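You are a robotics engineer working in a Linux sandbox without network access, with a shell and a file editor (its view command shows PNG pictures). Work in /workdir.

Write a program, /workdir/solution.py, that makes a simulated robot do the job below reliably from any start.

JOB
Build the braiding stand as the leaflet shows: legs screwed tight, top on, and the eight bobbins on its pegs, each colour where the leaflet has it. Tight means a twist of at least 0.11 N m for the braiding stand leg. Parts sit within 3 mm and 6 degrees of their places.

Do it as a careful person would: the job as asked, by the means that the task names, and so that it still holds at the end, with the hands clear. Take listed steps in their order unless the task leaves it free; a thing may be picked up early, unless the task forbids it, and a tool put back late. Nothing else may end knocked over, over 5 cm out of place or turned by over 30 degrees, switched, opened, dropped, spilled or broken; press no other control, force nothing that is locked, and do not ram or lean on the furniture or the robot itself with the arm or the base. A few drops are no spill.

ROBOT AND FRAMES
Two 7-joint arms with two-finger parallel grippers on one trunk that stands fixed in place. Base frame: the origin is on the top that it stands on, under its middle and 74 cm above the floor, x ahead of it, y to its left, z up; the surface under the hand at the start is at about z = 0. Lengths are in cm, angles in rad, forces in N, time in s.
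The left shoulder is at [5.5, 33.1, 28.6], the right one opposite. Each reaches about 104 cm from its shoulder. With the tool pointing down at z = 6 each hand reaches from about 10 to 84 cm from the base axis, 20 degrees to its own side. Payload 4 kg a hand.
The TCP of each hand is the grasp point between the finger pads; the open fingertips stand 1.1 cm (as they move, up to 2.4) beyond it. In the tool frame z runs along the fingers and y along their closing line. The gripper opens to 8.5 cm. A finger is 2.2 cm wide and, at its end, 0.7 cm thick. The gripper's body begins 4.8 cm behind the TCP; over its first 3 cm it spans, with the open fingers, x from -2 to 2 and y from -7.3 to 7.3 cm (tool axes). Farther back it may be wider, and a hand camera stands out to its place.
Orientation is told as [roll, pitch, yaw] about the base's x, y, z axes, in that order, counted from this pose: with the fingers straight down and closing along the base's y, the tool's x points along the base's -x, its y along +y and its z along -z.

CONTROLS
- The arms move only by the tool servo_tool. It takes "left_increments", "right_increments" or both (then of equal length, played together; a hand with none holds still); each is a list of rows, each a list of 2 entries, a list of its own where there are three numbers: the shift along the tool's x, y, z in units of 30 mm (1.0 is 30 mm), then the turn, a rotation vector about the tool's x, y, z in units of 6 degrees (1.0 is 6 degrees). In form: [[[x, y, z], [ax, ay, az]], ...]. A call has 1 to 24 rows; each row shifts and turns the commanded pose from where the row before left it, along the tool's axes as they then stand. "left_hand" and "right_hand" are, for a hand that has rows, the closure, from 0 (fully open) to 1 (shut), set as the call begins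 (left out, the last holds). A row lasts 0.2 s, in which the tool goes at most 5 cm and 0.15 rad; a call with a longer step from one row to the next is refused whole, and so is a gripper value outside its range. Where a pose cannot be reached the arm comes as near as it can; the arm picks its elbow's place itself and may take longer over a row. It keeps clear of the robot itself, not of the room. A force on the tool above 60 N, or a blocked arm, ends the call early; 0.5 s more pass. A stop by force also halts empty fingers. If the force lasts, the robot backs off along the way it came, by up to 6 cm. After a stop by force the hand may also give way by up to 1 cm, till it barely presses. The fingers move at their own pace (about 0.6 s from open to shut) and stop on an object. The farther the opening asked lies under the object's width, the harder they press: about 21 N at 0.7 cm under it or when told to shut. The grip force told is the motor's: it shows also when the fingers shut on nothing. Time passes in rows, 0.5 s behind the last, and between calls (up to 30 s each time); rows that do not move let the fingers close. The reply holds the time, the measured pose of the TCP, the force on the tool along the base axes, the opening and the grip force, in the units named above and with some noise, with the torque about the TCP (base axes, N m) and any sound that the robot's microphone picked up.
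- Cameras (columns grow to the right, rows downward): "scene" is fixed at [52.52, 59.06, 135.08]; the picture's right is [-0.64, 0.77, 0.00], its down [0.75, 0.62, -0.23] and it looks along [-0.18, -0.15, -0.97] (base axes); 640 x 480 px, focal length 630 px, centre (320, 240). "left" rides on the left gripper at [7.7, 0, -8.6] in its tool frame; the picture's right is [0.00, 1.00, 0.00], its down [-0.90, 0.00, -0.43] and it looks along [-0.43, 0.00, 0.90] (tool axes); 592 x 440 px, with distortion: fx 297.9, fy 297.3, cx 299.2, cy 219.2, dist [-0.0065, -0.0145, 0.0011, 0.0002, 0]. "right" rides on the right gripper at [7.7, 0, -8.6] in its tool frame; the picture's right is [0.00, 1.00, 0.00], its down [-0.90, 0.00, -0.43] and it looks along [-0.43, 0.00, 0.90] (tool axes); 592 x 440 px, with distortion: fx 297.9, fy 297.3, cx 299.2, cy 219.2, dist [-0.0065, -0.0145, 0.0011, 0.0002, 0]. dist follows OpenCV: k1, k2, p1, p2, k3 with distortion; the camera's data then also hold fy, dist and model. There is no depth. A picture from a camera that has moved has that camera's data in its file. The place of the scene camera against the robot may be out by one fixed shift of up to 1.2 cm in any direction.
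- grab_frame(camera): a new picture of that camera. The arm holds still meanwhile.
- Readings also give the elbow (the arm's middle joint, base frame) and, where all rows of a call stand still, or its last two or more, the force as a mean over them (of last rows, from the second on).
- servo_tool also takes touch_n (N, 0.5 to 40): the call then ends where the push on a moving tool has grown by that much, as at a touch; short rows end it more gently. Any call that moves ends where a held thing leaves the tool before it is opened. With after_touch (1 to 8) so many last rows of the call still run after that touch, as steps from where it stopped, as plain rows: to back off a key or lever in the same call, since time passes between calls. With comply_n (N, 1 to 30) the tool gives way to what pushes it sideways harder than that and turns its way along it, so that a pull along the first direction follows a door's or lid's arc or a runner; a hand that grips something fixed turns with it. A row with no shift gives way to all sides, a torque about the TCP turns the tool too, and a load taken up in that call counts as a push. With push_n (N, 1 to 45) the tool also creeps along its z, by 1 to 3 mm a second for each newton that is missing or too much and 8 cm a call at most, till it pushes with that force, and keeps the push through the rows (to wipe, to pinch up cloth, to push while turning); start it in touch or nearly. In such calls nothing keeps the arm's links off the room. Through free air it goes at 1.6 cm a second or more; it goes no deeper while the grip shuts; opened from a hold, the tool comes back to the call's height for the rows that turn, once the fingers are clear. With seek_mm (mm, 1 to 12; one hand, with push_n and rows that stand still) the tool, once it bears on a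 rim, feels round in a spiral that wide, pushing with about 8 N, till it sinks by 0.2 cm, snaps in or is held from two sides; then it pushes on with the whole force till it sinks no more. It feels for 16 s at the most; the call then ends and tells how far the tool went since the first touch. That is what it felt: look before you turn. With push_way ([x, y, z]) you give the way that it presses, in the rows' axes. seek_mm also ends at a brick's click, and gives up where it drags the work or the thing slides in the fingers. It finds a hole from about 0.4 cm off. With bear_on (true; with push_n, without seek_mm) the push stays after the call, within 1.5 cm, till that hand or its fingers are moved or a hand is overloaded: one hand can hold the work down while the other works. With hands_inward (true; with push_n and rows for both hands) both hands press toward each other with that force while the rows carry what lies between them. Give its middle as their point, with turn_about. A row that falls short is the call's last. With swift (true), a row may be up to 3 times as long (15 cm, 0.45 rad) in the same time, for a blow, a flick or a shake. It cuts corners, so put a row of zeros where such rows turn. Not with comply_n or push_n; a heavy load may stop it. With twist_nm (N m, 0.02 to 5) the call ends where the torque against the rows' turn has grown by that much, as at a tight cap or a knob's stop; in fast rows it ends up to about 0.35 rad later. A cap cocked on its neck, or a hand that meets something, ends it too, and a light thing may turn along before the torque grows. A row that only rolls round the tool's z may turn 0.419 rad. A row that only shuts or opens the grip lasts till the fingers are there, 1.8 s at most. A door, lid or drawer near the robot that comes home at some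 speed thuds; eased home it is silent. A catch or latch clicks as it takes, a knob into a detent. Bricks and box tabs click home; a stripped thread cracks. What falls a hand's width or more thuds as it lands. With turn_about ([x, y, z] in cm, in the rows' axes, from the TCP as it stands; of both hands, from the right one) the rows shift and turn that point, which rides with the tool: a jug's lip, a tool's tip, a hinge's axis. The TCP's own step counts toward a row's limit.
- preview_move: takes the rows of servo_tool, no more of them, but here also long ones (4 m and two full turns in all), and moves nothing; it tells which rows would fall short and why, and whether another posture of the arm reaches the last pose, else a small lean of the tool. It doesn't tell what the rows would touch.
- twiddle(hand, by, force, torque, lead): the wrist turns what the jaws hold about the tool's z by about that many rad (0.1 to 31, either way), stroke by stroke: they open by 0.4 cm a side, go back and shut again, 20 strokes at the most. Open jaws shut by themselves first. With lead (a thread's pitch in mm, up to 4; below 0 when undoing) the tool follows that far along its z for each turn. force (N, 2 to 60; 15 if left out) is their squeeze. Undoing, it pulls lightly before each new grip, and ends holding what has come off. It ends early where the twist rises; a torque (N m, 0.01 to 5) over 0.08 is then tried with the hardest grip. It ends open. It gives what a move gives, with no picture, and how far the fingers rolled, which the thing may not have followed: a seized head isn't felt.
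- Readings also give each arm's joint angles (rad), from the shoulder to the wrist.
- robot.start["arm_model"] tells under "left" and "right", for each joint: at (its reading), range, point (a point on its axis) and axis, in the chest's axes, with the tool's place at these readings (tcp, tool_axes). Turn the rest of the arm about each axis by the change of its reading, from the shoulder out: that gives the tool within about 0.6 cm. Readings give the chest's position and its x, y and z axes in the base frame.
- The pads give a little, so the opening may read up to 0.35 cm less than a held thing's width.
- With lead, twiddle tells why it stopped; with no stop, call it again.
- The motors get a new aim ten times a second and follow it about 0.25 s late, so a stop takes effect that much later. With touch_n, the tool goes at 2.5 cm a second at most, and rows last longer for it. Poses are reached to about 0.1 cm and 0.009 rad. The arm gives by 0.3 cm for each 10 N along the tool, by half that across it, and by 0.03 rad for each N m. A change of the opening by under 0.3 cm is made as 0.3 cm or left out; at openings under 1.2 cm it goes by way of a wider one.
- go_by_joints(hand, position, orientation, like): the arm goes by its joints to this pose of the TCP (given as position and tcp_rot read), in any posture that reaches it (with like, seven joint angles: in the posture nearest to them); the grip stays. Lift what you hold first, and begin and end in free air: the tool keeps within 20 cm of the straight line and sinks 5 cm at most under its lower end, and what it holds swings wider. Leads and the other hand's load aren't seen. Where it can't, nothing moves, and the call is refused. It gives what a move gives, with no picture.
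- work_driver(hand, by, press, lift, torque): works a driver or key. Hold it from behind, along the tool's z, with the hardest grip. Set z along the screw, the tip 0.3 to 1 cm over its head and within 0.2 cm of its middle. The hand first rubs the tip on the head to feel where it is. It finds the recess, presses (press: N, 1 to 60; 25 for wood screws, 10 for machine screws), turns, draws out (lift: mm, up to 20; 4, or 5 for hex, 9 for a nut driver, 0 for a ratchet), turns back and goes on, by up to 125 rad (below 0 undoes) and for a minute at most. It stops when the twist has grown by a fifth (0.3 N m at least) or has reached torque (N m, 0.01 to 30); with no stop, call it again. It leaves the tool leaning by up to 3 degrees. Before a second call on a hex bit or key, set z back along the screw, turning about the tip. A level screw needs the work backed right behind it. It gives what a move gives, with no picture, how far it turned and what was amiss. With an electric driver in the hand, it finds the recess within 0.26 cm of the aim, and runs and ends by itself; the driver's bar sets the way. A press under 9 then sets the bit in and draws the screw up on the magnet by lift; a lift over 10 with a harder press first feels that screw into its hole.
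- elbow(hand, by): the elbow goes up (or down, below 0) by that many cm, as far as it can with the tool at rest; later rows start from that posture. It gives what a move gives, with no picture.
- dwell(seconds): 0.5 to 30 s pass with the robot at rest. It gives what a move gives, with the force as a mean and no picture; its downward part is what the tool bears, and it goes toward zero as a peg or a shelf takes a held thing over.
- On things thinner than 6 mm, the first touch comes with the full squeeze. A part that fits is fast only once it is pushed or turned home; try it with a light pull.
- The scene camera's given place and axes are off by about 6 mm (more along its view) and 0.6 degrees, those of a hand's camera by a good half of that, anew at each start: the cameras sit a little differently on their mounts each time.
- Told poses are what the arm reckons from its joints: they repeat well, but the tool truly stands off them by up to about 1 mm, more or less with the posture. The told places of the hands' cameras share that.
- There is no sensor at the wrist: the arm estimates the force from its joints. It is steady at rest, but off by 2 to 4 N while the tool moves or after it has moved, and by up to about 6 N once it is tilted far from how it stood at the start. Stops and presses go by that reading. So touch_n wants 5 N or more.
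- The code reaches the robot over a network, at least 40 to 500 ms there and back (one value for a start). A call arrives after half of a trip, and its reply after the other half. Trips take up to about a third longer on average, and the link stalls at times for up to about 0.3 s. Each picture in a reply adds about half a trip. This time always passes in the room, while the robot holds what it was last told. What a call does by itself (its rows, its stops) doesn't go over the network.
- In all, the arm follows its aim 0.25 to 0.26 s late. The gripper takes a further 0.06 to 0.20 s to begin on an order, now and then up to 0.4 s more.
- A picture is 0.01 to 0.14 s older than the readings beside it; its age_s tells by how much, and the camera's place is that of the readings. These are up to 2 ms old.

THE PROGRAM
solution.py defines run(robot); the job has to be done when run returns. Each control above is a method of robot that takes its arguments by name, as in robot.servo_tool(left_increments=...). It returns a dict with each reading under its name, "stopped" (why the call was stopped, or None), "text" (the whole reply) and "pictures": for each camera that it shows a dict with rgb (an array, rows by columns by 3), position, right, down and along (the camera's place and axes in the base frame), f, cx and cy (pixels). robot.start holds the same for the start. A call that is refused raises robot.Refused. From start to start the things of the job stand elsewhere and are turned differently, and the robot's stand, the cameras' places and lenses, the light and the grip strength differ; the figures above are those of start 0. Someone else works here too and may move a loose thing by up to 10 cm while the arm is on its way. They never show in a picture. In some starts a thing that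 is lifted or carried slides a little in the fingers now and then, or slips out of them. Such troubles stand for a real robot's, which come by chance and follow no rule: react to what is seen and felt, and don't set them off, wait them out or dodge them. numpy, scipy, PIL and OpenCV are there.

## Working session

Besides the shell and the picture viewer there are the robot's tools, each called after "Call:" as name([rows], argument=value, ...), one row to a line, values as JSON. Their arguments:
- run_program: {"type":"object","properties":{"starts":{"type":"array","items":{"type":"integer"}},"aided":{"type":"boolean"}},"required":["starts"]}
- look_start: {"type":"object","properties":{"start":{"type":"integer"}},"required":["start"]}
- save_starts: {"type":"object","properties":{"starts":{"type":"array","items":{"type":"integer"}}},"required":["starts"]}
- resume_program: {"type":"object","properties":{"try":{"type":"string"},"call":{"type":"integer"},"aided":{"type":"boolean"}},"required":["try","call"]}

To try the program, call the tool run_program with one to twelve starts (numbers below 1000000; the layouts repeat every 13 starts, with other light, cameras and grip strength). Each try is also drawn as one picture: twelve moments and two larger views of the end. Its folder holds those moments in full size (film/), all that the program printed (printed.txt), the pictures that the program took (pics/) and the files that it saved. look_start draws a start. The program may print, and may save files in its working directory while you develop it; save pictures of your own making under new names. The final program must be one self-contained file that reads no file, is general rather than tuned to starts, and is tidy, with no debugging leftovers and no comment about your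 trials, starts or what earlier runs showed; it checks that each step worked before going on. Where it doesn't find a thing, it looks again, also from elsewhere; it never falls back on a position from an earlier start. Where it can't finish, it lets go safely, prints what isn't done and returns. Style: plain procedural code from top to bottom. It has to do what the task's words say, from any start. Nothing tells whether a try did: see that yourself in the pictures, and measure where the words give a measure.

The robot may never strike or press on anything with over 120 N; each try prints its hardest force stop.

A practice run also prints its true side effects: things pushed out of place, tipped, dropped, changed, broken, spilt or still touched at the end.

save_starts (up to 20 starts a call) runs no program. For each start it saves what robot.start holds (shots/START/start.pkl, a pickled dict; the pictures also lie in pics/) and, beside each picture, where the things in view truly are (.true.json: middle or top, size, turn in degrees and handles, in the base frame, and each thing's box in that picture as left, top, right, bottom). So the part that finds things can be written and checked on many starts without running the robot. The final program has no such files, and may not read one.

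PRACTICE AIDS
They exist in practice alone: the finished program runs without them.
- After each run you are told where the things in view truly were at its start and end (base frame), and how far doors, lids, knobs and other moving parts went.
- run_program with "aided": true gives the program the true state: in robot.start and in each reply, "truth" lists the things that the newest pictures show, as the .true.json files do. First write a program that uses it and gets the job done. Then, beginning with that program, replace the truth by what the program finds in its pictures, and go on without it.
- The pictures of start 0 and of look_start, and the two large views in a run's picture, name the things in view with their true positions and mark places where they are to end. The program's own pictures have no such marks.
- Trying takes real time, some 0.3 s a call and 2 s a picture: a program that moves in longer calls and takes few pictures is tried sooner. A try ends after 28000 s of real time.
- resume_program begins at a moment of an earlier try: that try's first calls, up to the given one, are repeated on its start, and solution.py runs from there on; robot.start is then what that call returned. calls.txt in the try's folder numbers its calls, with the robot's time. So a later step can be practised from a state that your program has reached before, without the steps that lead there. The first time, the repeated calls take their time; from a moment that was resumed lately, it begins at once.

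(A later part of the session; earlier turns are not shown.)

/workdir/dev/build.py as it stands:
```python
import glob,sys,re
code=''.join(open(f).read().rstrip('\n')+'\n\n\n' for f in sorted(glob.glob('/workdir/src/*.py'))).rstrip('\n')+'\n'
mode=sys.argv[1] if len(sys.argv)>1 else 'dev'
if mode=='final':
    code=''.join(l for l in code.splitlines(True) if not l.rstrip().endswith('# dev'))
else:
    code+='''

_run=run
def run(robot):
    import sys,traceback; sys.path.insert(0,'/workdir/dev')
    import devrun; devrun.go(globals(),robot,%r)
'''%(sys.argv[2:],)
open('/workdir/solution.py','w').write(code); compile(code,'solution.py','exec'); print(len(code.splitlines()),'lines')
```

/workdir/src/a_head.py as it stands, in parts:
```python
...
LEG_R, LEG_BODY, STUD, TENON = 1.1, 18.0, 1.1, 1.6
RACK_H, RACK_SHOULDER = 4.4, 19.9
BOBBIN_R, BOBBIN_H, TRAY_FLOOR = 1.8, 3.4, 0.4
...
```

Call:
run_program(starts=[300,301,302,303,304,305,306,307,308,309,310,311], aided=true)

```text
start 300: the program ran to its end; ended at 81 s after 40 calls; force stops 0; side effects: braid leg is still touched; picture: runs/014_start300/film.png
truly, at the start (base frame, cm): braiding stand foot middle [24.5, 38.0, 2.3], turned 90.0 degrees; braiding stand top middle [32.3, 10.6, 0.8], turned 106.0 degrees; braiding bobbin middle [26.3, 64.7, 2.1], turned 83.0 degrees; braiding bobbin middle [38.6, 56.7, 2.1], turned 123.0 degrees; braiding bobbin middle [32.8, 64.0, 2.1], turned 163.0 degrees; braiding bobbin middle [18.9, 59.0, 2.1], turned -157.0 degrees; braiding bobbin middle [39.4, 63.2, 2.1], turned -117.0 degrees; braiding bobbin middle [19.7, 65.5, 2.1], turned -77.0 degrees; braiding bobbin middle [25.5, 58.2, 2.1], turned -37.0 degrees; braiding bobbin middle [32.0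, 57.4, 2.1], turned 3.0 degrees; braiding stand leg middle [15.7, 12.0, 11.1], turned 102.0 degrees; braiding stand leg middle [9.4, 10.7, 11.1], turned 102.0 degrees; braiding stand leg middle [14.3, 18.3, 11.1], turned 102.0 degrees; braiding stand leg middle [8.1, 16.9, 11.1], turned 102.0 degrees; bobbin tray middle [29.2, 61.1, 0.7], turned 83.0 degrees; stand leg rack middle [11.9, 14.5, 2.2], turned 102.0 degrees
truly, at the end (base frame, cm): braiding stand foot middle [27.6, 39.3, 2.3], turned 90.0 degrees; braiding stand top middle [32.3, 10.6, 0.8], turned 106.0 degrees; braiding bobbin middle [26.3, 64.7, 2.1], turned 83.0 degrees; braiding bobbin middle [38.6, 56.7, 2.1], turned 123.0 degrees; braiding bobbin middle [32.8, 64.0, 2.1], turned 163.0 degrees; braiding bobbin middle [18.9, 59.0, 2.1], turned -157.0 degrees; braiding bobbin middle [39.4, 63.2, 2.1], turned -117.0 degrees; braiding bobbin middle [19.7, 65.5, 2.1], turned -77.0 degrees; braiding bobbin middle [25.5, 58.2, 2.1], turned -37.0 degrees; braiding bobbin middle [32.0, 57.4, 2.1], turned 3.0 degrees; braiding stand leg middle [23.8, 43.1, 16.4], turned -152.0 degrees; braiding stand leg middle [9.4, 10.7, 11.1], turned 102.0 degrees; braiding stand leg middle [14.3, 18.3, 11.1], turned 102.0 degrees; braiding stand leg middle [8.1, 16.9, 11.1], turned 102.0 degrees; bobbin tray middle [29.2, 61.1, 0.7], turned 83.0 degrees; braiding stand leaflet middle [-10.2, 38.2, 13.3], turned 88.0 degrees
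Traceback (most recent call last):
  File "/workdir/dev/devrun.py", line 17, in go
    g['_run'](R)
    ~~~~~~~~~^^^
  File "solution.py", line 1111, in run
    step(job, place)
    ~~~~^^^^^^^^^^^^
  File "solution.py", line 961, in mount_leg
    start_leg(job, hole)
    ~~~~~~~~~^^^^^^^^^^^
  File "solution.py", line 924, in start_leg
    insert(job, ring(np.zeros(3), LEG_CIRCLE, 4)[hole], FOOT_H, STUD - THREAD, 0.4, 6)
                                                                       ^^^^^^
NameError: name 'THREAD' is not defined

start 301: the program ran to its end; ended at 71 s after 37 calls; force stops 0; side effects: braid leg is still touched; picture: runs/014_start301/film.png
truly, at the start (base frame, cm): braiding stand foot middle [28.1, 34.4, 2.3], turned 91.0 degrees; braiding stand top middle [32.5, 9.5, 0.8], turned 116.0 degrees; braiding bobbin middle [21.1, 59.6, 2.1], turned 89.0 degrees; braiding bobbin middle [34.2, 52.8, 2.1], turned 129.0 degrees; braiding bobbin middle [27.7, 59.5, 2.1], turned 169.0 degrees; braiding bobbin middle [14.4, 53.0, 2.1], turned -151.0 degrees; braiding bobbin middle [34.3, 59.4, 2.1], turned -111.0 degrees; braiding bobbin middle [14.5, 59.6, 2.1], turned -71.0 degrees; braiding bobbin middle [21.0, 53.0, 2.1], turned -31.0 degrees; braiding bobbin middle [27.6, 52.9, 2.1], turned 9.0 degrees; braiding stand leg middle [15.8, 9.1, 11.1], turned 104.0 degrees; braiding stand leg middle [14.2, 15.3, 11.1], turned 104.0 degrees; braiding stand leg middle [8.0, 13.7, 11.1], turned 104.0 degrees; bobbin tray middle [24.3, 56.2, 0.7], turned 89.0 degrees; stand leg rack middle [11.9, 11.4, 2.2], turned 104.0 degrees; swift knob middle [23.0, -30.5, 1.0], turned 90.0 degrees
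truly, at the end (base frame, cm): braiding stand foot middle [29.8, 35.2, 2.3], turned 91.0 degrees; braiding stand top middle [32.5, 9.5, 0.8], turned 116.0 degrees; braiding bobbin middle [21.1, 59.6, 2.1], turned 89.0 degrees; braiding bobbin middle [34.2, 52.8, 2.1], turned 129.0 degrees; braiding bobbin middle [27.7, 59.5, 2.1], turned 169.0 degrees; braiding bobbin middle [14.4, 53.0, 2.1], turned -151.0 degrees; braiding bobbin middle [34.3, 59.4, 2.1], turned -111.0 degrees; braiding bobbin middle [14.5, 59.6, 2.1], turned -71.0 degrees; braiding bobbin middle [21.0, 53.0, 2.1], turned -31.0 degrees; braiding bobbin middle [27.6, 52.9, 2.1], turned 9.0 degrees; braiding stand leg middle [26.0, 38.9, 16.4], turned -163.0 degrees; braiding stand leg middle [9.6, 7.5, 11.1], turned 104.0 degrees; braiding stand leg middle [14.2, 15.3, 11.1], turned 104.0 degrees; braiding stand leg middle [8.0, 13.7, 11.1], turned 104.0 degrees; bobbin tray middle [24.3, 56.2, 0.7], turned 89.0 degrees; stand leg rack middle [11.9, 11.4, 2.2], turned 104.0 degrees
Traceback (most recent call last):
  File "/workdir/dev/devrun.py", line 17, in go
    g['_run'](R)
    ~~~~~~~~~^^^
  File "solution.py", line 1111, in run
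    step(job, place)
    ~~~~^^^^^^^^^^^^
  File "solution.py", line 961, in mount_leg
    start_leg(job, hole)
    ~~~~~~~~~^^^^^^^^^^^
  File "solution.py", line 924, in start_leg
    insert(job, ring(np.zeros(3), LEG_CIRCLE, 4)[hole], FOOT_H, STUD - THREAD, 0.4, 6)
                                                                       ^^^^^^
NameError: name 'THREAD' is not defined

start 302: the program ran to its end; ended at 84 s after 38 calls; force stops 0; side effects: braid leg is still touched; picture: runs/014_start302/film.png
truly, at the start (base frame, cm): braiding stand foot middle [26.5, 38.5, 2.3], turned 91.0 degrees; braiding stand top middle [30.4, 9.3, 0.8], turned 128.0 degrees; braiding bobbin middle [23.3, 64.4, 2.1], turned 92.0 degrees; braiding bobbin middle [36.7, 58.3, 2.1], turned 132.0 degrees; braiding bobbin middle [29.8, 64.7, 2.1], turned 172.0 degrees; braiding bobbin middle [16.9, 57.6, 2.1], turned -148.0 degrees; braiding bobbin middle [36.4, 64.9, 2.1], turned -108.0 degrees; braiding bobbin middle [16.7, 64.2, 2.1], turned -68.0 degrees; braiding bobbin middle [23.5, 57.8, 2.1], turned -28.0 degrees; braiding bobbin middle [30.1, 58.1, 2.1], turned 12.0 degrees; braiding stand leg middle [11.4, 14.1, 11.1], turned 95.0 degrees; braiding stand leg middle [5.0, 13.6, 11.1], turned 95.0 degrees; braiding stand leg middle [10.9, 20.5, 11.1], turned 95.0 degrees; braiding stand leg middle [4.5, 20.0, 11.1], turned 95.0 degrees; bobbin tray middle [26.7, 61.3, 0.7], turned 92.0 degrees
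truly, at the end (base frame, cm): braiding stand foot middle [27.9, 39.0, 2.3], turned 91.0 degrees; braiding stand top middle [30.4, 9.3, 0.8], turned 128.0 degrees; braiding bobbin middle [23.3, 64.4, 2.1], turned 92.0 degrees; braiding bobbin middle [36.7, 58.3, 2.1], turned 132.0 degrees; braiding bobbin middle [29.8, 64.7, 2.1], turned 172.0 degrees; braiding bobbin middle [16.9, 57.6, 2.1], turned -148.0 degrees; braiding bobbin middle [36.4, 64.9, 2.1], turned -108.0 degrees; braiding bobbin middle [16.7, 64.2, 2.1], turned -68.0 degrees; braiding bobbin middle [23.5, 57.8, 2.1], turned -28.0 degrees; braiding bobbin middle [30.1, 58.1, 2.1], turned 12.0 degrees; braiding stand leg middle [24.0, 42.8, 16.4], turned -156.0 degrees; braiding stand leg middle [5.0, 13.6, 11.1], turned 95.0 degrees; braiding stand leg middle [10.9, 20.5, 11.1], turned 95.0 degrees; braiding stand leg middle [4.5, 20.0, 11.1], turned 95.0 degrees; bobbin tray middle [26.7, 61.3, 0.7], turned 92.0 degrees; stand leg rack middle [8.0, 17.0, 2.2], turned 95.0 degrees
Traceback (most recent call last):
  File "/workdir/dev/devrun.py", line 17, in go
    g['_run'](R)
    ~~~~~~~~~^^^
  File "solution.py", line 1111, in run
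    step(job, place)
    ~~~~^^^^^^^^^^^^
  File "solution.py", line 961, in mount_leg
    start_leg(job, hole)
    ~~~~~~~~~^^^^^^^^^^^
  File "solution.py", line 924, in start_leg
    insert(job, ring(np.zeros(3), LEG_CIRCLE, 4)[hole], FOOT_H, STUD - THREAD, 0.4, 6)
                                                                       ^^^^^^
NameError: name 'THREAD' is not defined

start 303: the program ran to its end; ended at 77 s after 38 calls; force stops 0; side effects: braid leg is still touched; picture: runs/014_start303/film.png
truly, at the start (base frame, cm): braiding stand foot middle [24.6, 39.4, 2.3], turned 90.0 degrees; braiding stand top middle [30.8, 10.3, 0.8], turned 111.0 degrees; braiding bobbin middle [20.2, 65.5, 2.1], turned 93.0 degrees; braiding bobbin middle [33.7, 59.6, 2.1], turned 133.0 degrees; braiding bobbin middle [26.8, 65.9, 2.1], turned 173.0 degrees; braiding bobbin middle [13.9, 58.6, 2.1], turned -147.0 degrees; braiding bobbin middle [33.4, 66.2, 2.1], turned -107.0 degrees; braiding bobbin middle [13.6, 65.2, 2.1], turned -67.0 degrees; braiding bobbin middle [20.5, 59.0, 2.1], turned -27.0 degrees; braiding bobbin middle [27.1, 59.3, 2.1], turned 13.0 degrees; braiding stand leg middle [16.2, 10.9, 11.1], turned 92.0 degrees; braiding stand leg middle [9.8, 10.7, 11.1], turned 92.0 degrees; braiding stand leg middle [16.0, 17.3, 11.1], turned 92.0 degrees; braiding stand leg middle [9.6, 17.1, 11.1], turned 92.0 degrees; bobbin tray middle [23.7, 62.4, 0.7], turned 93.0 degrees
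truly, at the end (base frame, cm): braiding stand foot middle [26.1, 40.0, 2.3], turned 90.0 degrees; braiding stand top middle [30.8, 10.3, 0.8], turned 111.0 degrees; braiding bobbin middle [20.2, 65.5, 2.1], turned 93.0 degrees; braiding bobbin middle [33.7, 59.6, 2.1], turned 133.0 degrees; braiding bobbin middle [26.8, 65.9, 2.1], turned 173.0 degrees; braiding bobbin middle [13.9, 58.6, 2.1], turned -147.0 degrees; braiding bobbin middle [33.4, 66.2, 2.1], turned -107.0 degrees; braiding bobbin middle [13.6, 65.2, 2.1], turned -67.0 degrees; braiding bobbin middle [20.5, 59.0, 2.1], turned -27.0 degrees; braiding bobbin middle [27.1, 59.3, 2.1], turned 13.0 degrees; braiding stand leg middle [22.4, 43.8, 16.4], turned -147.0 degrees; braiding stand leg middle [9.8, 10.7, 11.1], turned 92.0 degrees; braiding stand leg middle [16.0, 17.3, 11.1], turned 92.0 degrees; braiding stand leg middle [9.6, 17.1, 11.1], turned 92.0 degrees; bobbin tray middle [23.7, 62.4, 0.7], turned 93.0 degrees; stand leg rack middle [12.9, 14.0, 2.2], turned 92.0 degrees
Traceback (most recent call last):
  File "/workdir/dev/devrun.py", line 17, in go
    g['_run'](R)
    ~~~~~~~~~^^^
  File "solution.py", line 1111, in run
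    step(job, place)
    ~~~~^^^^^^^^^^^^
  File "solution.py", line 961, in mount_leg
    start_leg(job, hole)
    ~~~~~~~~~^^^^^^^^^^^
  File "solution.py", line 924, in start_leg
    insert(job, ring(np.zeros(3), LEG_CIRCLE, 4)[hole], FOOT_H, STUD - THREAD, 0.4, 6)
                                                                       ^^^^^^
NameError: name 'THREAD' is not defined

start 304: the program ran to its end; ended at 89 s after 40 calls; force stops 0; side effects: braid leg is still touched; picture: runs/014_start304/film.png
truly, at the start (base frame, cm): braiding stand foot middle [24.1, 33.2, 2.3], turned 89.0 degrees; braiding stand top middle [34.4, 7.4, 0.8], turned 109.0 degrees; braiding bobbin middle [13.8, 60.6, 2.1], turned 81.0 degrees; braiding bobbin middle [25.7, 51.9, 2.1], turned 121.0 degrees; braiding bobbin middle [20.3, 59.5, 2.1], turned 161.0 degrees; braiding bobbin middle [6.2, 55.1, 2.1], turned -159.0 degrees; braiding bobbin middle [26.8, 58.5, 2.1], turned -119.0 degrees; braiding bobbin middle [7.3, 61.7, 2.1], turned -79.0 degrees; braiding bobbin middle [12.7, 54.1, 2.1], turned -39.0 degrees; braiding bobbin middle [19.2, 53.0, 2.1], turned 1.0 degrees; braiding stand leg middle [16.2, 7.7, 11.1], turned 84.0 degrees; braiding stand leg middle [9.9, 8.4, 11.1], turned 84.0 degrees; braiding stand leg middle [16.9, 14.1, 11.1], turned 84.0 degrees; braiding stand leg middle [10.5, 14.7, 11.1], turned 84.0 degrees; bobbin tray middle [16.5, 56.8, 0.7], turned 81.0 degrees; stand leg rack middle [13.4, 11.2, 2.2], turned 84.0 degrees
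truly, at the end (base frame, cm): braiding stand foot middle [26.9, 32.0, 2.3], turned 89.0 degrees; braiding stand top middle [34.4, 7.4, 0.8], turned 109.0 degrees; braiding bobbin middle [13.8, 60.6, 2.1], turned 81.0 degrees; braiding bobbin middle [25.7, 51.9, 2.1], turned 121.0 degrees; braiding bobbin middle [20.3, 59.5, 2.1], turned 161.0 degrees; braiding bobbin middle [6.2, 55.1, 2.1], turned -159.0 degrees; braiding bobbin middle [26.8, 58.5, 2.1], turned -119.0 degrees; braiding bobbin middle [7.3, 61.7, 2.1], turned -79.0 degrees; braiding bobbin middle [12.7, 54.1, 2.1], turned -39.0 degrees; braiding bobbin middle [19.2, 53.0, 2.1], turned 1.0 degrees; braiding stand leg middle [16.2, 7.7, 11.1], turned 84.0 degrees; braiding stand leg middle [9.9, 8.4, 11.1], turned 84.0 degrees; braiding stand leg middle [23.1, 35.9, 16.3], turned -177.0 degrees; braiding stand leg middle [10.5, 14.7, 11.1], turned 84.0 degrees; bobbin tray middle [16.5, 56.8, 0.7], turned 81.0 degrees; stand leg rack middle [13.4, 11.2, 2.2], turned 84.0 degrees
Traceback (most recent call last):
  File "/workdir/dev/devrun.py", line 17, in go
    g['_run'](R)
    ~~~~~~~~~^^^
  File "solution.py", line 1111, in run
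    step(job, place)
    ~~~~^^^^^^^^^^^^
  File "solution.py", line 961, in mount_leg
    start_leg(job, hole)
    ~~~~~~~~~^^^^^^^^^^^
  File "solution.py", line 924, in start_leg
    insert(job, ring(np.zeros(3), LEG_CIRCLE, 4)[hole], FOOT_H, STUD - THREAD, 0.4, 6)
                                                                       ^^^^^^
NameError: name 'THREAD' is not defined

start 305: the program ran to its end; ended at 75 s after 38 calls; force stops 0; side effects: braid leg is still touched; picture: runs/014_start305/film.png
truly, at the start (base frame, cm): braiding stand foot middle [27.2, 38.4, 2.3], turned 93.0 degrees; braiding stand top middle [31.8, 13.6, 0.8], turned 109.0 degrees; braiding bobbin middle [16.6, 64.7, 2.1], turned 96.0 degrees; braiding bobbin middle [30.4, 59.4, 2.1], turned 136.0 degrees; braiding bobbin middle [23.2, 65.3, 2.1], turned 176.0 degrees; braiding bobbin middle [10.7, 57.4, 2.1], turned -144.0 degrees; braiding bobbin middle [29.8, 66.0, 2.1], turned -104.0 degrees; braiding bobbin middle [10.1, 64.0, 2.1], turned -64.0 degrees; braiding bobbin middle [17.3, 58.1, 2.1], turned -24.0 degrees; braiding bobbin middle [23.9, 58.8, 2.1], turned 16.0 degrees; braiding stand leg middle [14.4, 12.0, 11.1], turned 75.0 degrees; braiding stand leg middle [8.2, 13.6, 11.1], turned 75.0 degrees; braiding stand leg middle [16.0, 18.1, 11.1], turned 75.0 degrees; braiding stand leg middle [9.9, 19.8, 11.1], turned 75.0 degrees; braiding stand leaflet middle [-11.1, 50.5, 13.3], turned 91.0 degrees; stand leg rack middle [12.1, 15.9, 2.2], turned 75.0 degrees
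truly, at the end (base frame, cm): braiding stand foot middle [30.1, 37.2, 2.3], turned 93.0 degrees; braiding stand top middle [31.8, 13.6, 0.8], turned 109.0 degrees; braiding bobbin middle [16.6, 64.7, 2.1], turned 96.0 degrees; braiding bobbin middle [30.4, 59.4, 2.1], turned 136.0 degrees; braiding bobbin middle [23.2, 65.3, 2.1], turned 176.0 degrees; braiding bobbin middle [10.7, 57.4, 2.1], turned -144.0 degrees; braiding bobbin middle [29.8, 66.0, 2.1], turned -104.0 degrees; braiding bobbin middle [10.1, 64.0, 2.1], turned -64.0 degrees; braiding bobbin middle [17.3, 58.1, 2.1], turned -24.0 degrees; braiding bobbin middle [23.9, 58.8, 2.1], turned 16.0 degrees; braiding stand leg middle [26.2, 40.6, 16.3], turned -166.0 degrees; braiding stand leg middle [8.2, 13.6, 11.1], turned 75.0 degrees; braiding stand leg middle [16.0, 18.1, 11.1], turned 75.0 degrees; braiding stand leg middle [9.9, 19.8, 11.1], turned 75.0 degrees; bobbin tray middle [20.3, 61.7, 0.7], turned 96.0 degrees; stand leg rack middle [12.1, 15.9, 2.2], turned 75.0 degrees
Traceback (most recent call last):
  File "/workdir/dev/devrun.py", line 17, in go
    g['_run'](R)
    ~~~~~~~~~^^^
  File "solution.py", line 1111, in run
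    step(job, place)
    ~~~~^^^^^^^^^^^^
  File "solution.py", line 961, in mount_leg
    start_leg(job, hole)
    ~~~~~~~~~^^^^^^^^^^^
  File "solution.py", line 924, in start_leg
    insert(job, ring(np.zeros(3), LEG_CIRCLE, 4)[hole], FOOT_H, STUD - THREAD, 0.4, 6)
                                                                       ^^^^^^
NameError: name 'THREAD' is not defined

start 306: the program ran to its end; ended at 88 s after 41 calls; force stops 0; side effects: braid leg is still touched; picture: runs/014_start306/film.png
truly, at the start (base frame, cm): braiding stand foot middle [24.5, 38.0, 2.3], turned 90.0 degrees; braiding stand top middle [31.1, 10.7, 0.8], turned 112.0 degrees; braiding bobbin middle [19.2, 64.9, 2.1], turned 103.0 degrees; braiding bobbin middle [33.5, 61.3, 2.1], turned 143.0 degrees; braiding bobbin middle [25.7, 66.3, 2.1], turned -177.0 degrees; braiding bobbin middle [14.2, 57.0, 2.1], turned -137.0 degrees; braiding bobbin middle [32.1, 67.7, 2.1], turned -97.0 degrees; braiding bobbin middle [12.8, 63.4, 2.1], turned -57.0 degrees; braiding bobbin middle [20.7, 58.4, 2.1], turned -17.0 degrees; braiding bobbin middle [27.1, 59.9, 2.1], turned 23.0 degrees; braiding stand leg middle [15.1, 11.9, 11.1], turned 108.0 degrees; braiding stand leg middle [9.0, 9.9, 11.1], turned 108.0 degrees; braiding stand leg middle [13.1, 18.0, 11.1], turned 108.0 degrees; braiding stand leg middle [7.0, 16.0, 11.1], turned 108.0 degrees; bobbin tray middle [23.2, 62.4, 0.7], turned 103.0 degrees; stand leg rack middle [11.0, 14.0, 2.2], turned 108.0 degrees
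truly, at the end (base frame, cm): braiding stand foot middle [27.2, 39.1, 2.3], turned 90.0 degrees; braiding stand top middle [31.1, 10.7, 0.8], turned 112.0 degrees; braiding bobbin middle [19.2, 64.9, 2.1], turned 103.0 degrees; braiding bobbin middle [33.5, 61.3, 2.1], turned 143.0 degrees; braiding bobbin middle [25.7, 66.3, 2.1], turned -177.0 degrees; braiding bobbin middle [14.2, 57.0, 2.1], turned -137.0 degrees; braiding bobbin middle [32.1, 67.7, 2.1], turned -97.0 degrees; braiding bobbin middle [12.8, 63.4, 2.1], turned -57.0 degrees; braiding bobbin middle [20.7, 58.4, 2.1], turned -17.0 degrees; braiding bobbin middle [27.1, 59.9, 2.1], turned 23.0 degrees; braiding stand leg middle [23.6, 42.7, 16.3], turned -151.0 degrees; braiding stand leg middle [9.0, 9.9, 11.1], turned 108.0 degrees; braiding stand leg middle [13.1, 18.0, 11.1], turned 108.0 degrees; braiding stand leg middle [7.0, 16.0, 11.1], turned 108.0 degrees; bobbin tray middle [23.2, 62.4, 0.7], turned 103.0 degrees; stand leg rack middle [11.0, 14.0, 2.2], turned 108.0 degrees
Traceback (most recent call last):
  File "/workdir/dev/devrun.py", line 17, in go
    g['_run'](R)
    ~~~~~~~~~^^^
  File "solution.py", line 1111, in run
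    step(job, place)
    ~~~~^^^^^^^^^^^^
  File "solution.py", line 961, in mount_leg
    start_leg(job, hole)
    ~~~~~~~~~^^^^^^^^^^^
  File "solution.py", line 924, in start_leg
    insert(job, ring(np.zeros(3), LEG_CIRCLE, 4)[hole], FOOT_H, STUD - THREAD, 0.4, 6)
                                                                       ^^^^^^
NameError: name 'THREAD' is not defined

start 307: the program ran to its end; ended at 79 s after 42 calls; force stops 0; side effects: braid leg is still touched; picture: runs/014_start307/film.png
truly, at the start (base frame, cm): braiding stand foot middle [24.5, 38.0, 2.3], turned 90.0 degrees; braiding stand top middle [32.4, 11.3, 0.8], turned 104.0 degrees; braiding bobbin middle [16.8, 64.6, 2.1], turned 82.0 degrees; braiding bobbin middle [28.9, 56.3, 2.1], turned 122.0 degrees; braiding bobbin middle [23.3, 63.7, 2.1], turned 162.0 degrees; braiding bobbin middle [9.3, 59.0, 2.1], turned -158.0 degrees; braiding bobbin middle [29.8, 62.8, 2.1], turned -118.0 degrees; braiding bobbin middle [10.2, 65.6, 2.1], turned -78.0 degrees; braiding bobbin middle [15.8, 58.1, 2.1], turned -38.0 degrees; braiding bobbin middle [22.4, 57.2, 2.1], turned 2.0 degrees; braiding stand leg middle [13.7, 13.8, 11.1], turned 89.0 degrees; braiding stand leg middle [7.3, 14.0, 11.1], turned 88.0 degrees; braiding stand leg middle [13.8, 20.2, 11.1], turned 88.0 degrees; braiding stand leg middle [7.4, 20.4, 11.1], turned 88.0 degrees; bobbin tray middle [19.6, 60.9, 0.7], turned 82.0 degrees; stand leg rack middle [10.6, 17.1, 2.2], turned 88.0 degrees
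truly, at the end (base frame, cm): braiding stand foot middle [27.4, 39.2, 2.3], turned 89.0 degrees; braiding stand top middle [32.4, 11.3, 0.8], turned 104.0 degrees; braiding bobbin middle [16.8, 64.6, 2.1], turned 82.0 degrees; braiding bobbin middle [28.9, 56.3, 2.1], turned 122.0 degrees; braiding bobbin middle [23.3, 63.7, 2.1], turned 162.0 degrees; braiding bobbin middle [9.3, 59.0, 2.1], turned -158.0 degrees; braiding bobbin middle [29.8, 62.8, 2.1], turned -118.0 degrees; braiding bobbin middle [10.2, 65.6, 2.1], turned -78.0 degrees; braiding bobbin middle [15.8, 58.1, 2.1], turned -38.0 degrees; braiding bobbin middle [22.4, 57.2, 2.1], turned 2.0 degrees; braiding stand leg middle [23.8, 42.9, 16.4], turned -149.0 degrees; braiding stand leg middle [7.3, 14.0, 11.1], turned 88.0 degrees; braiding stand leg middle [13.8, 20.2, 11.1], turned 88.0 degrees; braiding stand leg middle [7.4, 20.4, 11.1], turned 88.0 degrees; bobbin tray middle [19.6, 60.9, 0.7], turned 82.0 degrees; stand leg rack middle [10.6, 17.1, 2.2], turned 88.0 degrees
Traceback (most recent call last):
  File "/workdir/dev/devrun.py", line 17, in go
    g['_run'](R)
    ~~~~~~~~~^^^
  File "solution.py", line 1111, in run
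    step(job, place)
    ~~~~^^^^^^^^^^^^
  File "solution.py", line 961, in mount_leg
    start_leg(job, hole)
    ~~~~~~~~~^^^^^^^^^^^
  File "solution.py", line 924, in start_leg
    insert(job, ring(np.zeros(3), LEG_CIRCLE, 4)[hole], FOOT_H, STUD - THREAD, 0.4, 6)
                                                                       ^^^^^^
NameError: name 'THREAD' is not defined

start 308: the program ran to its end; ended at 87 s after 38 calls; force stops 0; side effects: braid leg is still touched; picture: runs/014_start308/film.png
truly, at the start (base frame, cm): braiding stand foot middle [24.5, 38.0, 2.3], turned 90.0 degrees; braiding stand top middle [33.9, 14.2, 0.8], turned 113.0 degrees; braiding bobbin middle [18.8, 63.8, 2.1], turned 85.0 degrees; braiding bobbin middle [31.4, 56.1, 2.1], turned 125.0 degrees; braiding bobbin middle [25.4, 63.2, 2.1], turned 165.0 degrees; braiding bobbin middle [11.6, 57.8, 2.1], turned -155.0 degrees; braiding bobbin middle [32.0, 62.6, 2.1], turned -115.0 degrees; braiding bobbin middle [12.2, 64.4, 2.1], turned -75.0 degrees; braiding bobbin middle [18.2, 57.2, 2.1], turned -35.0 degrees; braiding bobbin middle [24.8, 56.7, 2.1], turned 5.0 degrees; braiding stand leg middle [17.8, 11.0, 11.1], turned 82.0 degrees; braiding stand leg middle [11.5, 11.9, 11.1], turned 82.0 degrees; braiding stand leg middle [18.7, 17.4, 11.1], turned 82.0 degrees; braiding stand leg middle [12.3, 18.2, 11.1], turned 82.0 degrees; bobbin tray middle [21.8, 60.2, 0.7], turned 85.0 degrees; stand leg rack middle [15.1, 14.6, 2.2], turned 82.0 degrees
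truly, at the end (base frame, cm): braiding stand foot middle [27.6, 39.3, 2.3], turned 90.0 degrees; braiding stand top middle [33.9, 14.2, 0.8], turned 113.0 degrees; braiding bobbin middle [18.8, 63.8, 2.1], turned 85.0 degrees; braiding bobbin middle [31.4, 56.1, 2.1], turned 125.0 degrees; braiding bobbin middle [25.4, 63.2, 2.1], turned 165.0 degrees; braiding bobbin middle [11.6, 57.8, 2.1], turned -155.0 degrees; braiding bobbin middle [32.0, 62.6, 2.1], turned -115.0 degrees; braiding bobbin middle [12.2, 64.4, 2.1], turned -75.0 degrees; braiding bobbin middle [18.2, 57.2, 2.1], turned -35.0 degrees; braiding bobbin middle [24.8, 56.7, 2.1], turned 5.0 degrees; braiding stand leg middle [23.9, 43.0, 16.3], turned -158.0 degrees; braiding stand leg middle [11.5, 11.9, 11.1], turned 82.0 degrees; braiding stand leg middle [18.7, 17.4, 11.1], turned 82.0 degrees; braiding stand leg middle [12.3, 18.2, 11.1], turned 82.0 degrees; bobbin tray middle [21.8, 60.2, 0.7], turned 85.0 degrees; stand leg rack middle [15.1, 14.6, 2.2], turned 82.0 degrees
Traceback (most recent call last):
  File "/workdir/dev/devrun.py", line 17, in go
    g['_run'](R)
    ~~~~~~~~~^^^
  File "solution.py", line 1111, in run
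    step(job, place)
    ~~~~^^^^^^^^^^^^
  File "solution.py", line 961, in mount_leg
    start_leg(job, hole)
    ~~~~~~~~~^^^^^^^^^^^
  File "solution.py", line 924, in start_leg
    insert(job, ring(np.zeros(3), LEG_CIRCLE, 4)[hole], FOOT_H, STUD - THREAD, 0.4, 6)
                                                                       ^^^^^^
NameError: name 'THREAD' is not defined

start 309: the program ran to its end; ended at 74 s after 39 calls; force stops 0; side effects: braid leg is still touched; picture: runs/014_start309/film.png
truly, at the start (base frame, cm): braiding stand foot middle [24.1, 32.8, 2.3], turned 90.0 degrees; braiding stand top middle [29.5, 7.3, 0.8], turned 100.0 degrees; braiding bobbin middle [19.7, 59.5, 2.1], turned 83.0 degrees; braiding bobbin middle [32.0, 51.3, 2.1], turned 123.0 degrees; braiding bobbin middle [26.3, 58.7, 2.1], turned 163.0 degrees; braiding bobbin middle [12.4, 53.7, 2.1], turned -157.0 degrees; braiding bobbin middle [32.8, 57.9, 2.1], turned -117.0 degrees; braiding bobbin middle [13.2, 60.3, 2.1], turned -77.0 degrees; braiding bobbin middle [18.9, 52.9, 2.1], turned -37.0 degrees; braiding bobbin middle [25.5, 52.1, 2.1], turned 3.0 degrees; braiding stand leg middle [12.7, 9.7, 11.1], turned 93.0 degrees; braiding stand leg middle [6.3, 9.3, 11.1], turned 93.0 degrees; braiding stand leg middle [12.4, 16.1, 11.1], turned 93.0 degrees; braiding stand leg middle [6.0, 15.7, 11.1], turned 93.0 degrees; bobbin tray middle [22.6, 55.8, 0.7], turned 83.0 degrees; stand leg rack middle [9.3, 12.7, 2.2], turned 93.0 degrees
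truly, at the end (base frame, cm): braiding stand foot middle [27.0, 31.6, 2.3], turned 90.0 degrees; braiding stand top middle [29.5, 7.3, 0.8], turned 100.0 degrees; braiding bobbin middle [19.7, 59.5, 2.1], turned 83.0 degrees; braiding bobbin middle [32.0, 51.3, 2.1], turned 123.0 degrees; braiding bobbin middle [26.3, 58.7, 2.1], turned 163.0 degrees; braiding bobbin middle [12.4, 53.7, 2.1], turned -157.0 degrees; braiding bobbin middle [32.8, 57.9, 2.1], turned -117.0 degrees; braiding bobbin middle [13.2, 60.3, 2.1], turned -77.0 degrees; braiding bobbin middle [18.9, 52.9, 2.1], turned -37.0 degrees; braiding bobbin middle [25.5, 52.1, 2.1], turned 3.0 degrees; braiding stand leg middle [23.3, 35.3, 16.5], turned -175.0 degrees; braiding stand leg middle [6.3, 9.3, 11.1], turned 93.0 degrees; braiding stand leg middle [12.4, 16.1, 11.1], turned 93.0 degrees; braiding stand leg middle [6.0, 15.7, 11.1], turned 93.0 degrees; bobbin tray middle [22.6, 55.8, 0.7], turned 83.0 degrees; stand leg rack middle [9.3, 12.7, 2.2], turned 93.0 degrees
Traceback (most recent call last):
  File "/workdir/dev/devrun.py", line 17, in go
    g['_run'](R)
    ~~~~~~~~~^^^
  File "solution.py", line 1111, in run
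    step(job, place)
    ~~~~^^^^^^^^^^^^
  File "solution.py", line 961, in mount_leg
    start_leg(job, hole)
    ~~~~~~~~~^^^^^^^^^^^
  File "solution.py", line 924, in start_leg
    insert(job, ring(np.zeros(3), LEG_CIRCLE, 4)[hole], FOOT_H, STUD - THREAD, 0.4, 6)
                                                                       ^^^^^^
NameError: name 'THREAD' is not defined

start 310: the program ran to its end; ended at 87 s after 38 calls; force stops 0; side effects: braid leg is still touched; picture: runs/014_start310/film.png
truly, at the start (base frame, cm): braiding stand foot middle [27.9, 28.1, 2.3], turned 89.0 degrees; braiding stand top middle [32.0, -0.5, 0.8], turned 98.0 degrees; braiding bobbin middle [25.6, 56.7, 2.1], turned 79.0 degrees; braiding bobbin middle [37.3, 47.7, 2.1], turned 119.0 degrees; braiding bobbin middle [32.0, 55.4, 2.1], turned 159.0 degrees; braiding bobbin middle [17.8, 51.4, 2.1], turned -161.0 degrees; braiding bobbin middle [38.5, 54.2, 2.1], turned -121.0 degrees; braiding bobbin middle [19.1, 57.9, 2.1], turned -81.0 degrees; braiding bobbin middle [24.3, 50.2, 2.1], turned -41.0 degrees; braiding bobbin middle [30.8, 48.9, 2.1], turned -1.0 degrees; braiding stand leg middle [16.4, 1.7, 11.1], turned 98.0 degrees; braiding stand leg middle [10.1, 0.7, 11.1], turned 98.0 degrees; braiding stand leg middle [15.5, 8.0, 11.1], turned 98.0 degrees; braiding stand leg middle [9.2, 7.1, 11.1], turned 98.0 degrees; bobbin tray middle [28.2, 52.8, 0.7], turned 79.0 degrees; stand leg rack middle [12.8, 4.4, 2.2], turned 98.0 degrees
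truly, at the end (base frame, cm): braiding stand foot middle [31.1, 26.6, 2.3], turned 89.0 degrees; braiding stand top middle [32.0, -0.5, 0.8], turned 98.0 degrees; braiding bobbin middle [25.6, 56.7, 2.1], turned 79.0 degrees; braiding bobbin middle [37.3, 47.7, 2.1], turned 119.0 degrees; braiding bobbin middle [32.0, 55.4, 2.1], turned 159.0 degrees; braiding bobbin middle [17.8, 51.4, 2.1], turned -161.0 degrees; braiding bobbin middle [38.5, 54.2, 2.1], turned -121.0 degrees; braiding bobbin middle [19.1, 57.9, 2.1], turned -81.0 degrees; braiding bobbin middle [24.3, 50.2, 2.1], turned -41.0 degrees; braiding bobbin middle [30.8, 48.9, 2.1], turned -1.0 degrees; braiding stand leg middle [27.5, 30.3, 16.4], turned 172.0 degrees; braiding stand leg middle [10.1, 0.7, 11.1], turned 98.0 degrees; braiding stand leg middle [15.5, 8.0, 11.1], turned 98.0 degrees; braiding stand leg middle [9.2, 7.1, 11.1], turned 98.0 degrees; bobbin tray middle [28.2, 52.8, 0.7], turned 79.0 degrees; stand leg rack middle [12.8, 4.4, 2.2], turned 98.0 degrees
Traceback (most recent call last):
  File "/workdir/dev/devrun.py", line 17, in go
    g['_run'](R)
    ~~~~~~~~~^^^
  File "solution.py", line 1111, in run
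    step(job, place)
    ~~~~^^^^^^^^^^^^
  File "solution.py", line 961, in mount_leg
    start_leg(job, hole)
    ~~~~~~~~~^^^^^^^^^^^
  File "solution.py", line 924, in start_leg
    insert(job, ring(np.zeros(3), LEG_CIRCLE, 4)[hole], FOOT_H, STUD - THREAD, 0.4, 6)
                                                                       ^^^^^^
NameError: name 'THREAD' is not defined

start 311: the program ran to its end; ended at 82 s after 42 calls; force stops 0; side effects: braid leg is still touched; picture: runs/014_start311/film.png
truly, at the start (base frame, cm): braiding stand foot middle [24.5, 38.0, 2.3], turned 90.0 degrees; braiding stand top middle [31.4, 12.6, 0.8], turned 108.0 degrees; braiding bobbin middle [14.6, 62.3, 2.1], turned 90.0 degrees; braiding bobbin middle [27.8, 55.7, 2.1], turned 130.0 degrees; braiding bobbin middle [21.2, 62.3, 2.1], turned 170.0 degrees; braiding bobbin middle [8.0, 55.8, 2.1], turned -150.0 degrees; braiding bobbin middle [27.8, 62.3, 2.1], turned -110.0 degrees; braiding bobbin middle [8.0, 62.4, 2.1], turned -70.0 degrees; braiding bobbin middle [14.6, 55.7, 2.1], turned -30.0 degrees; braiding bobbin middle [21.2, 55.7, 2.1], turned 10.0 degrees; braiding stand leg middle [12.6, 10.8, 11.1], turned 74.0 degrees; braiding stand leg middle [6.4, 12.5, 11.1], turned 74.0 degrees; braiding stand leg middle [14.3, 16.9, 11.1], turned 74.0 degrees; braiding stand leg middle [8.2, 18.7, 11.1], turned 74.0 degrees; bobbin tray middle [17.9, 59.0, 0.7], turned 90.0 degrees; stand leg rack middle [10.4, 14.7, 2.2], turned 74.0 degrees
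truly, at the end (base frame, cm): braiding stand foot middle [25.9, 38.6, 2.3], turned 90.0 degrees; braiding stand top middle [31.4, 12.6, 0.8], turned 108.0 degrees; braiding bobbin middle [14.6, 62.3, 2.1], turned 90.0 degrees; braiding bobbin middle [27.8, 55.7, 2.1], turned 130.0 degrees; braiding bobbin middle [21.2, 62.3, 2.1], turned 170.0 degrees; braiding bobbin middle [8.0, 55.8, 2.1], turned -150.0 degrees; braiding bobbin middle [27.8, 62.3, 2.1], turned -110.0 degrees; braiding bobbin middle [8.0, 62.4, 2.1], turned -70.0 degrees; braiding bobbin middle [14.6, 55.7, 2.1], turned -30.0 degrees; braiding bobbin middle [21.2, 55.7, 2.1], turned 10.0 degrees; braiding stand leg middle [22.2, 42.3, 16.3], turned -155.0 degrees; braiding stand leg middle [6.4, 12.5, 11.1], turned 74.0 degrees; braiding stand leg middle [14.3, 16.9, 11.1], turned 74.0 degrees; braiding stand leg middle [8.2, 18.7, 11.1], turned 74.0 degrees; bobbin tray middle [17.9, 59.0, 0.7], turned 90.0 degrees; stand leg rack middle [10.4, 14.7, 2.2], turned 74.0 degrees
Traceback (most recent call last):
  File "/workdir/dev/devrun.py", line 17, in go
    g['_run'](R)
    ~~~~~~~~~^^^
  File "solution.py", line 1111, in run
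    step(job, place)
    ~~~~^^^^^^^^^^^^
  File "solution.py", line 961, in mount_leg
    start_leg(job, hole)
    ~~~~~~~~~^^^^^^^^^^^
  File "solution.py", line 924, in start_leg
    insert(job, ring(np.zeros(3), LEG_CIRCLE, 4)[hole], FOOT_H, STUD - THREAD, 0.4, 6)
                                                                       ^^^^^^
NameError: name 'THREAD' is not defined
```

```bash
cd /workdir; sed -i 's/^RACK_H, RACK_SHOULDER = 4.4, 19.9/PITCH, THREAD = 0.125, 0.375\nRACK_H, RACK_SHOULDER = 4.4, 19.9/' src/a_head.py
cat >> dev/build.py <<'E'
import dis,builtins,ast,types
g={}; exec(compile(code,'s','exec'),g); used=set()
def walk(c):
    for i in dis.get_instructions(c):
        if i.opname in('LOAD_GLOBAL','LOAD_NAME'):
            used.add(i.argval)
            if i.argval not in g and not hasattr(builtins,i.argval) and i.argval!='__name__': print('UNDEFINED',i.argval,'in',c.co_name)
    for k in c.co_consts:
        if isinstance(k,types.CodeType): walk(k)
walk(compile(code,'s','exec')); print('unused:',[k for k in g if k not in used and not k.startswith('__') and k!='run'])
names=[n.name for n in ast.parse(code).body if isinstance(n,ast.FunctionDef)]; print('twice:',{n for n in names if names.count(n)>1}-{'run'})
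for f in ast.parse(code).body:
    if isinstance(f,ast.FunctionDef):
        loc={n.id for n in ast.walk(f) if isinstance(n,ast.Name) and isinstance(n.ctx,ast.Store)}|{a.arg for a in f.args.args}
        called={n.func.id for n in ast.walk(f) if isinstance(n,ast.Call) and isinstance(n.func,ast.Name)}
        if loc&called&set(names): print('SHADOW',f.name,loc&called&set(names))
E
python dev/build.py dev; grep -v "^\[[0-9]*\] bobbin" runs/014_start300/out.txt | head -24 | cut -c1-200; grep -h "pull\|END" runs/014_*/out.txt | tr '\n' ' '
```

```text
1128 lines
unused: ['_run']
twice: set()
[11] disc 0.8 325
[11] calibrate 0.75 [-0.205  0.1    0.35  -0.001 -0.004 -0.003]
[11] disc 0.87 566
[11] leg 0 0.66 259 [14.34 18.34 19.9 ] [np.float64(0.22), np.float64(0.22), np.float64(0.28), np.float64(0.31), np.float64(0.57), np.float64(0.61), np.float64(0.65), np.float64(0.66)]
[11] leg 0 0.65 272 [ 8.05 16.97 19.9 ] [np.float64(0.3), np.float64(0.34), np.float64(0.57), np.float64(0.61), np.float64(0.65)]
[11] leg 0 0.61 230 [ 9.42 10.68 19.9 ] [np.float64(0.3), np.float64(0.34), np.float64(0.57), np.float64(0.61)]
[11] leg 0 0.57 277 [15.69 12.06 19.9 ] [np.float64(0.3), np.float64(0.34), np.float64(0.57)]
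[11] stock [24.51 38.13  0.  ] [32.40282255 10.63849449  0.27729804] [[14.3, 18.3], [8.1, 17.0], [9.4, 10.7], [15.7, 12.1]] [('yellow', [18.8, 59.1, 3.9]), ('yellow', [32.8, 64.2, 3.9]), ('blue', [26.
[17] calibrate 0.73 [-0.238  0.118  0.48  -0.001 -0.003 -0.   ]
[19] pull 3.5 0.39269908169872414
[22] disc 0.68 284
[30] disc 0.65 321
[30] == mount_leg 1 60.5
[35] leg 0.54 [-0.01  0.04] [15.69 12.06 18.5   5.45  0.  ]
Traceback (most recent call last):
  File "/workdir/dev/devrun.py", line 17, in go
    g['_run'](R)
    ~~~~~~~~~^^^
  File "solution.py", line 1111, in run
    step(job, place)
    ~~~~^^^^^^^^^^^^
  File "solution.py", line 961, in mount_leg
    start_leg(job, hole)
    ~~~~~~~~~^^^^^^^^^^^
[19] pull 3.5 0.39269908169872414 END t=80.6 calls=40 wall=141 [19] pull 2 0.39269908169872414 END t=71.4 calls=37 wall=134 [19] pull 2 0.39269908169872414 END t=83.9 calls=38 wall=144 [19] pull 2 0.39269908169872414 END t=76.9 calls=38 wall=142 [19] pull 3.5 -0.39269908169872414 END t=88.6 calls=40 wall=152 [19] pull 3.5 -0.39269908169872414 END t=75.2 calls=38 wall=137 [19] pull 3.5 0.39269908169872414 END t=87.4 calls=41 wall=156 [19] pull 3.5 0.39269908169872414 END t=78.5 calls=42 wall=143 [19] pull 3.5 0.39269908169872414 END t=86.4 calls=38 wall=152 [19] pull 3.5 -0.39269908169872414 END t=74.4 calls=39 wall=131 [19] pull 3.5 -0.39269908169872414 END t=87.0 calls=38 wall=152 [20] pull 2 0.39269908169872414 END t=82.2 calls=42 wall=147 
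```

Call:
run_program(starts=[300,310], aided=true)

```text
start 300: the program ran to its end; ended at 881 s after 335 calls; force stops 0; side effects: none; picture: runs/015_start300/film.png
truly, at the start (base frame, cm): braiding stand foot middle [24.5, 38.0, 2.3], turned 90.0 degrees; braiding stand top middle [32.3, 10.6, 0.8], turned 106.0 degrees; braiding bobbin middle [26.3, 64.7, 2.1], turned 83.0 degrees; braiding bobbin middle [38.6, 56.7, 2.1], turned 123.0 degrees; braiding bobbin middle [32.8, 64.0, 2.1], turned 163.0 degrees; braiding bobbin middle [18.9, 59.0, 2.1], turned -157.0 degrees; braiding bobbin middle [39.4, 63.2, 2.1], turned -117.0 degrees; braiding bobbin middle [19.7, 65.5, 2.1], turned -77.0 degrees; braiding bobbin middle [25.5, 58.2, 2.1], turned -37.0 degrees; braiding bobbin middle [32.0, 57.4, 2.1], turned 3.0 degrees; braiding stand leg middle [15.7, 12.0, 11.1], turned 102.0 degrees; braiding stand leg middle [9.4, 10.7, 11.1], turned 102.0 degrees; braiding stand leg middle [14.3, 18.3, 11.1], turned 102.0 degrees; braiding stand leg middle [8.1, 16.9, 11.1], turned 102.0 degrees; bobbin tray middle [29.2, 61.1, 0.7], turned 83.0 degrees; stand leg rack middle [11.9, 14.5, 2.2], turned 102.0 degrees
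truly, at the end (base frame, cm): braiding stand foot middle [27.3, 39.6, 2.3], turned 88.0 degrees; braiding stand top middle [27.4, 39.6, 21.0], turned 88.0 degrees; braiding bobbin middle [24.0, 48.2, 3.9], turned 40.0 degrees; braiding bobbin middle [31.1, 48.0, 3.9], turned 79.0 degrees; braiding bobbin middle [18.7, 36.3, 3.9], turned -169.0 degrees; braiding bobbin middle [19.0, 43.3, 3.9], turned 159.0 degrees; braiding bobbin middle [30.6, 31.0, 3.9], turned -137.0 degrees; braiding bobbin middle [35.9, 42.9, 3.9], turned -73.0 degrees; braiding bobbin middle [35.8, 35.8, 3.9], turned -25.0 degrees; braiding stand leg middle [23.8, 43.3, 11.4], turned -149.0 degrees; braiding stand leg middle [31.1, 43.2, 11.4], turned -128.0 degrees; braiding stand leg middle [23.6, 36.0, 11.4], turned -160.0 degrees; braiding stand leg middle [30.9, 35.8, 11.4], turned -130.0 degrees; bobbin tray middle [29.1, 61.1, 0.7], turned 83.0 degrees; swift arm middle [38.5, -30.5, 1.0], turned 87.0 degrees; swift knob middle [23.0, -25.5, 1.0], turned 90.0 degrees
Trying again: the bobbin did not come up with the hand
The braiding stand is built.

start 310: the program ran to its end; ended at 907 s after 309 calls; force stops 0; side effects: none; picture: runs/015_start310/film.png
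truly, at the start (base frame, cm): braiding stand foot middle [27.9, 28.1, 2.3], turned 89.0 degrees; braiding stand top middle [32.0, -0.5, 0.8], turned 98.0 degrees; braiding bobbin middle [25.6, 56.7, 2.1], turned 79.0 degrees; braiding bobbin middle [37.3, 47.7, 2.1], turned 119.0 degrees; braiding bobbin middle [32.0, 55.4, 2.1], turned 159.0 degrees; braiding bobbin middle [17.8, 51.4, 2.1], turned -161.0 degrees; braiding bobbin middle [38.5, 54.2, 2.1], turned -121.0 degrees; braiding bobbin middle [19.1, 57.9, 2.1], turned -81.0 degrees; braiding bobbin middle [24.3, 50.2, 2.1], turned -41.0 degrees; braiding bobbin middle [30.8, 48.9, 2.1], turned -1.0 degrees; braiding stand leg middle [16.4, 1.7, 11.1], turned 98.0 degrees; braiding stand leg middle [10.1, 0.7, 11.1], turned 98.0 degrees; braiding stand leg middle [15.5, 8.0, 11.1], turned 98.0 degrees; braiding stand leg middle [9.2, 7.1, 11.1], turned 98.0 degrees; bobbin tray middle [28.2, 52.8, 0.7], turned 79.0 degrees; stand leg rack middle [12.8, 4.4, 2.2], turned 98.0 degrees
truly, at the end (base frame, cm): braiding stand foot middle [30.7, 26.9, 2.3], turned 88.0 degrees; braiding stand top middle [30.7, 26.9, 21.0], turned 178.0 degrees; braiding bobbin middle [27.5, 35.6, 3.9], turned 7.0 degrees; braiding bobbin middle [34.5, 35.3, 3.9], turned 107.0 degrees; braiding bobbin middle [22.3, 30.8, 3.9], turned -177.0 degrees; braiding bobbin middle [22.1, 23.7, 3.9], turned 103.0 degrees; braiding bobbin middle [33.9, 18.3, 3.9], turned -169.0 degrees; braiding bobbin middle [26.8, 18.6, 3.9], turned -172.0 degrees; braiding bobbin middle [39.0, 23.1, 3.9], turned -101.0 degrees; braiding bobbin middle [39.3, 30.1, 3.9], turned -29.0 degrees; braiding stand leg middle [27.2, 30.8, 11.4], turned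 178.0 degrees; braiding stand leg middle [34.2, 23.1, 11.4], turned 155.0 degrees; braiding stand leg middle [34.5, 30.5, 11.4], turned 179.0 degrees; braiding stand leg middle [26.9, 23.4, 11.4], turned 127.0 degrees; bobbin tray middle [28.2, 52.8, 0.7], turned 79.0 degrees; swift arm middle [38.5, -40.5, 1.0], turned 87.0 degrees
The braiding stand is built.
```

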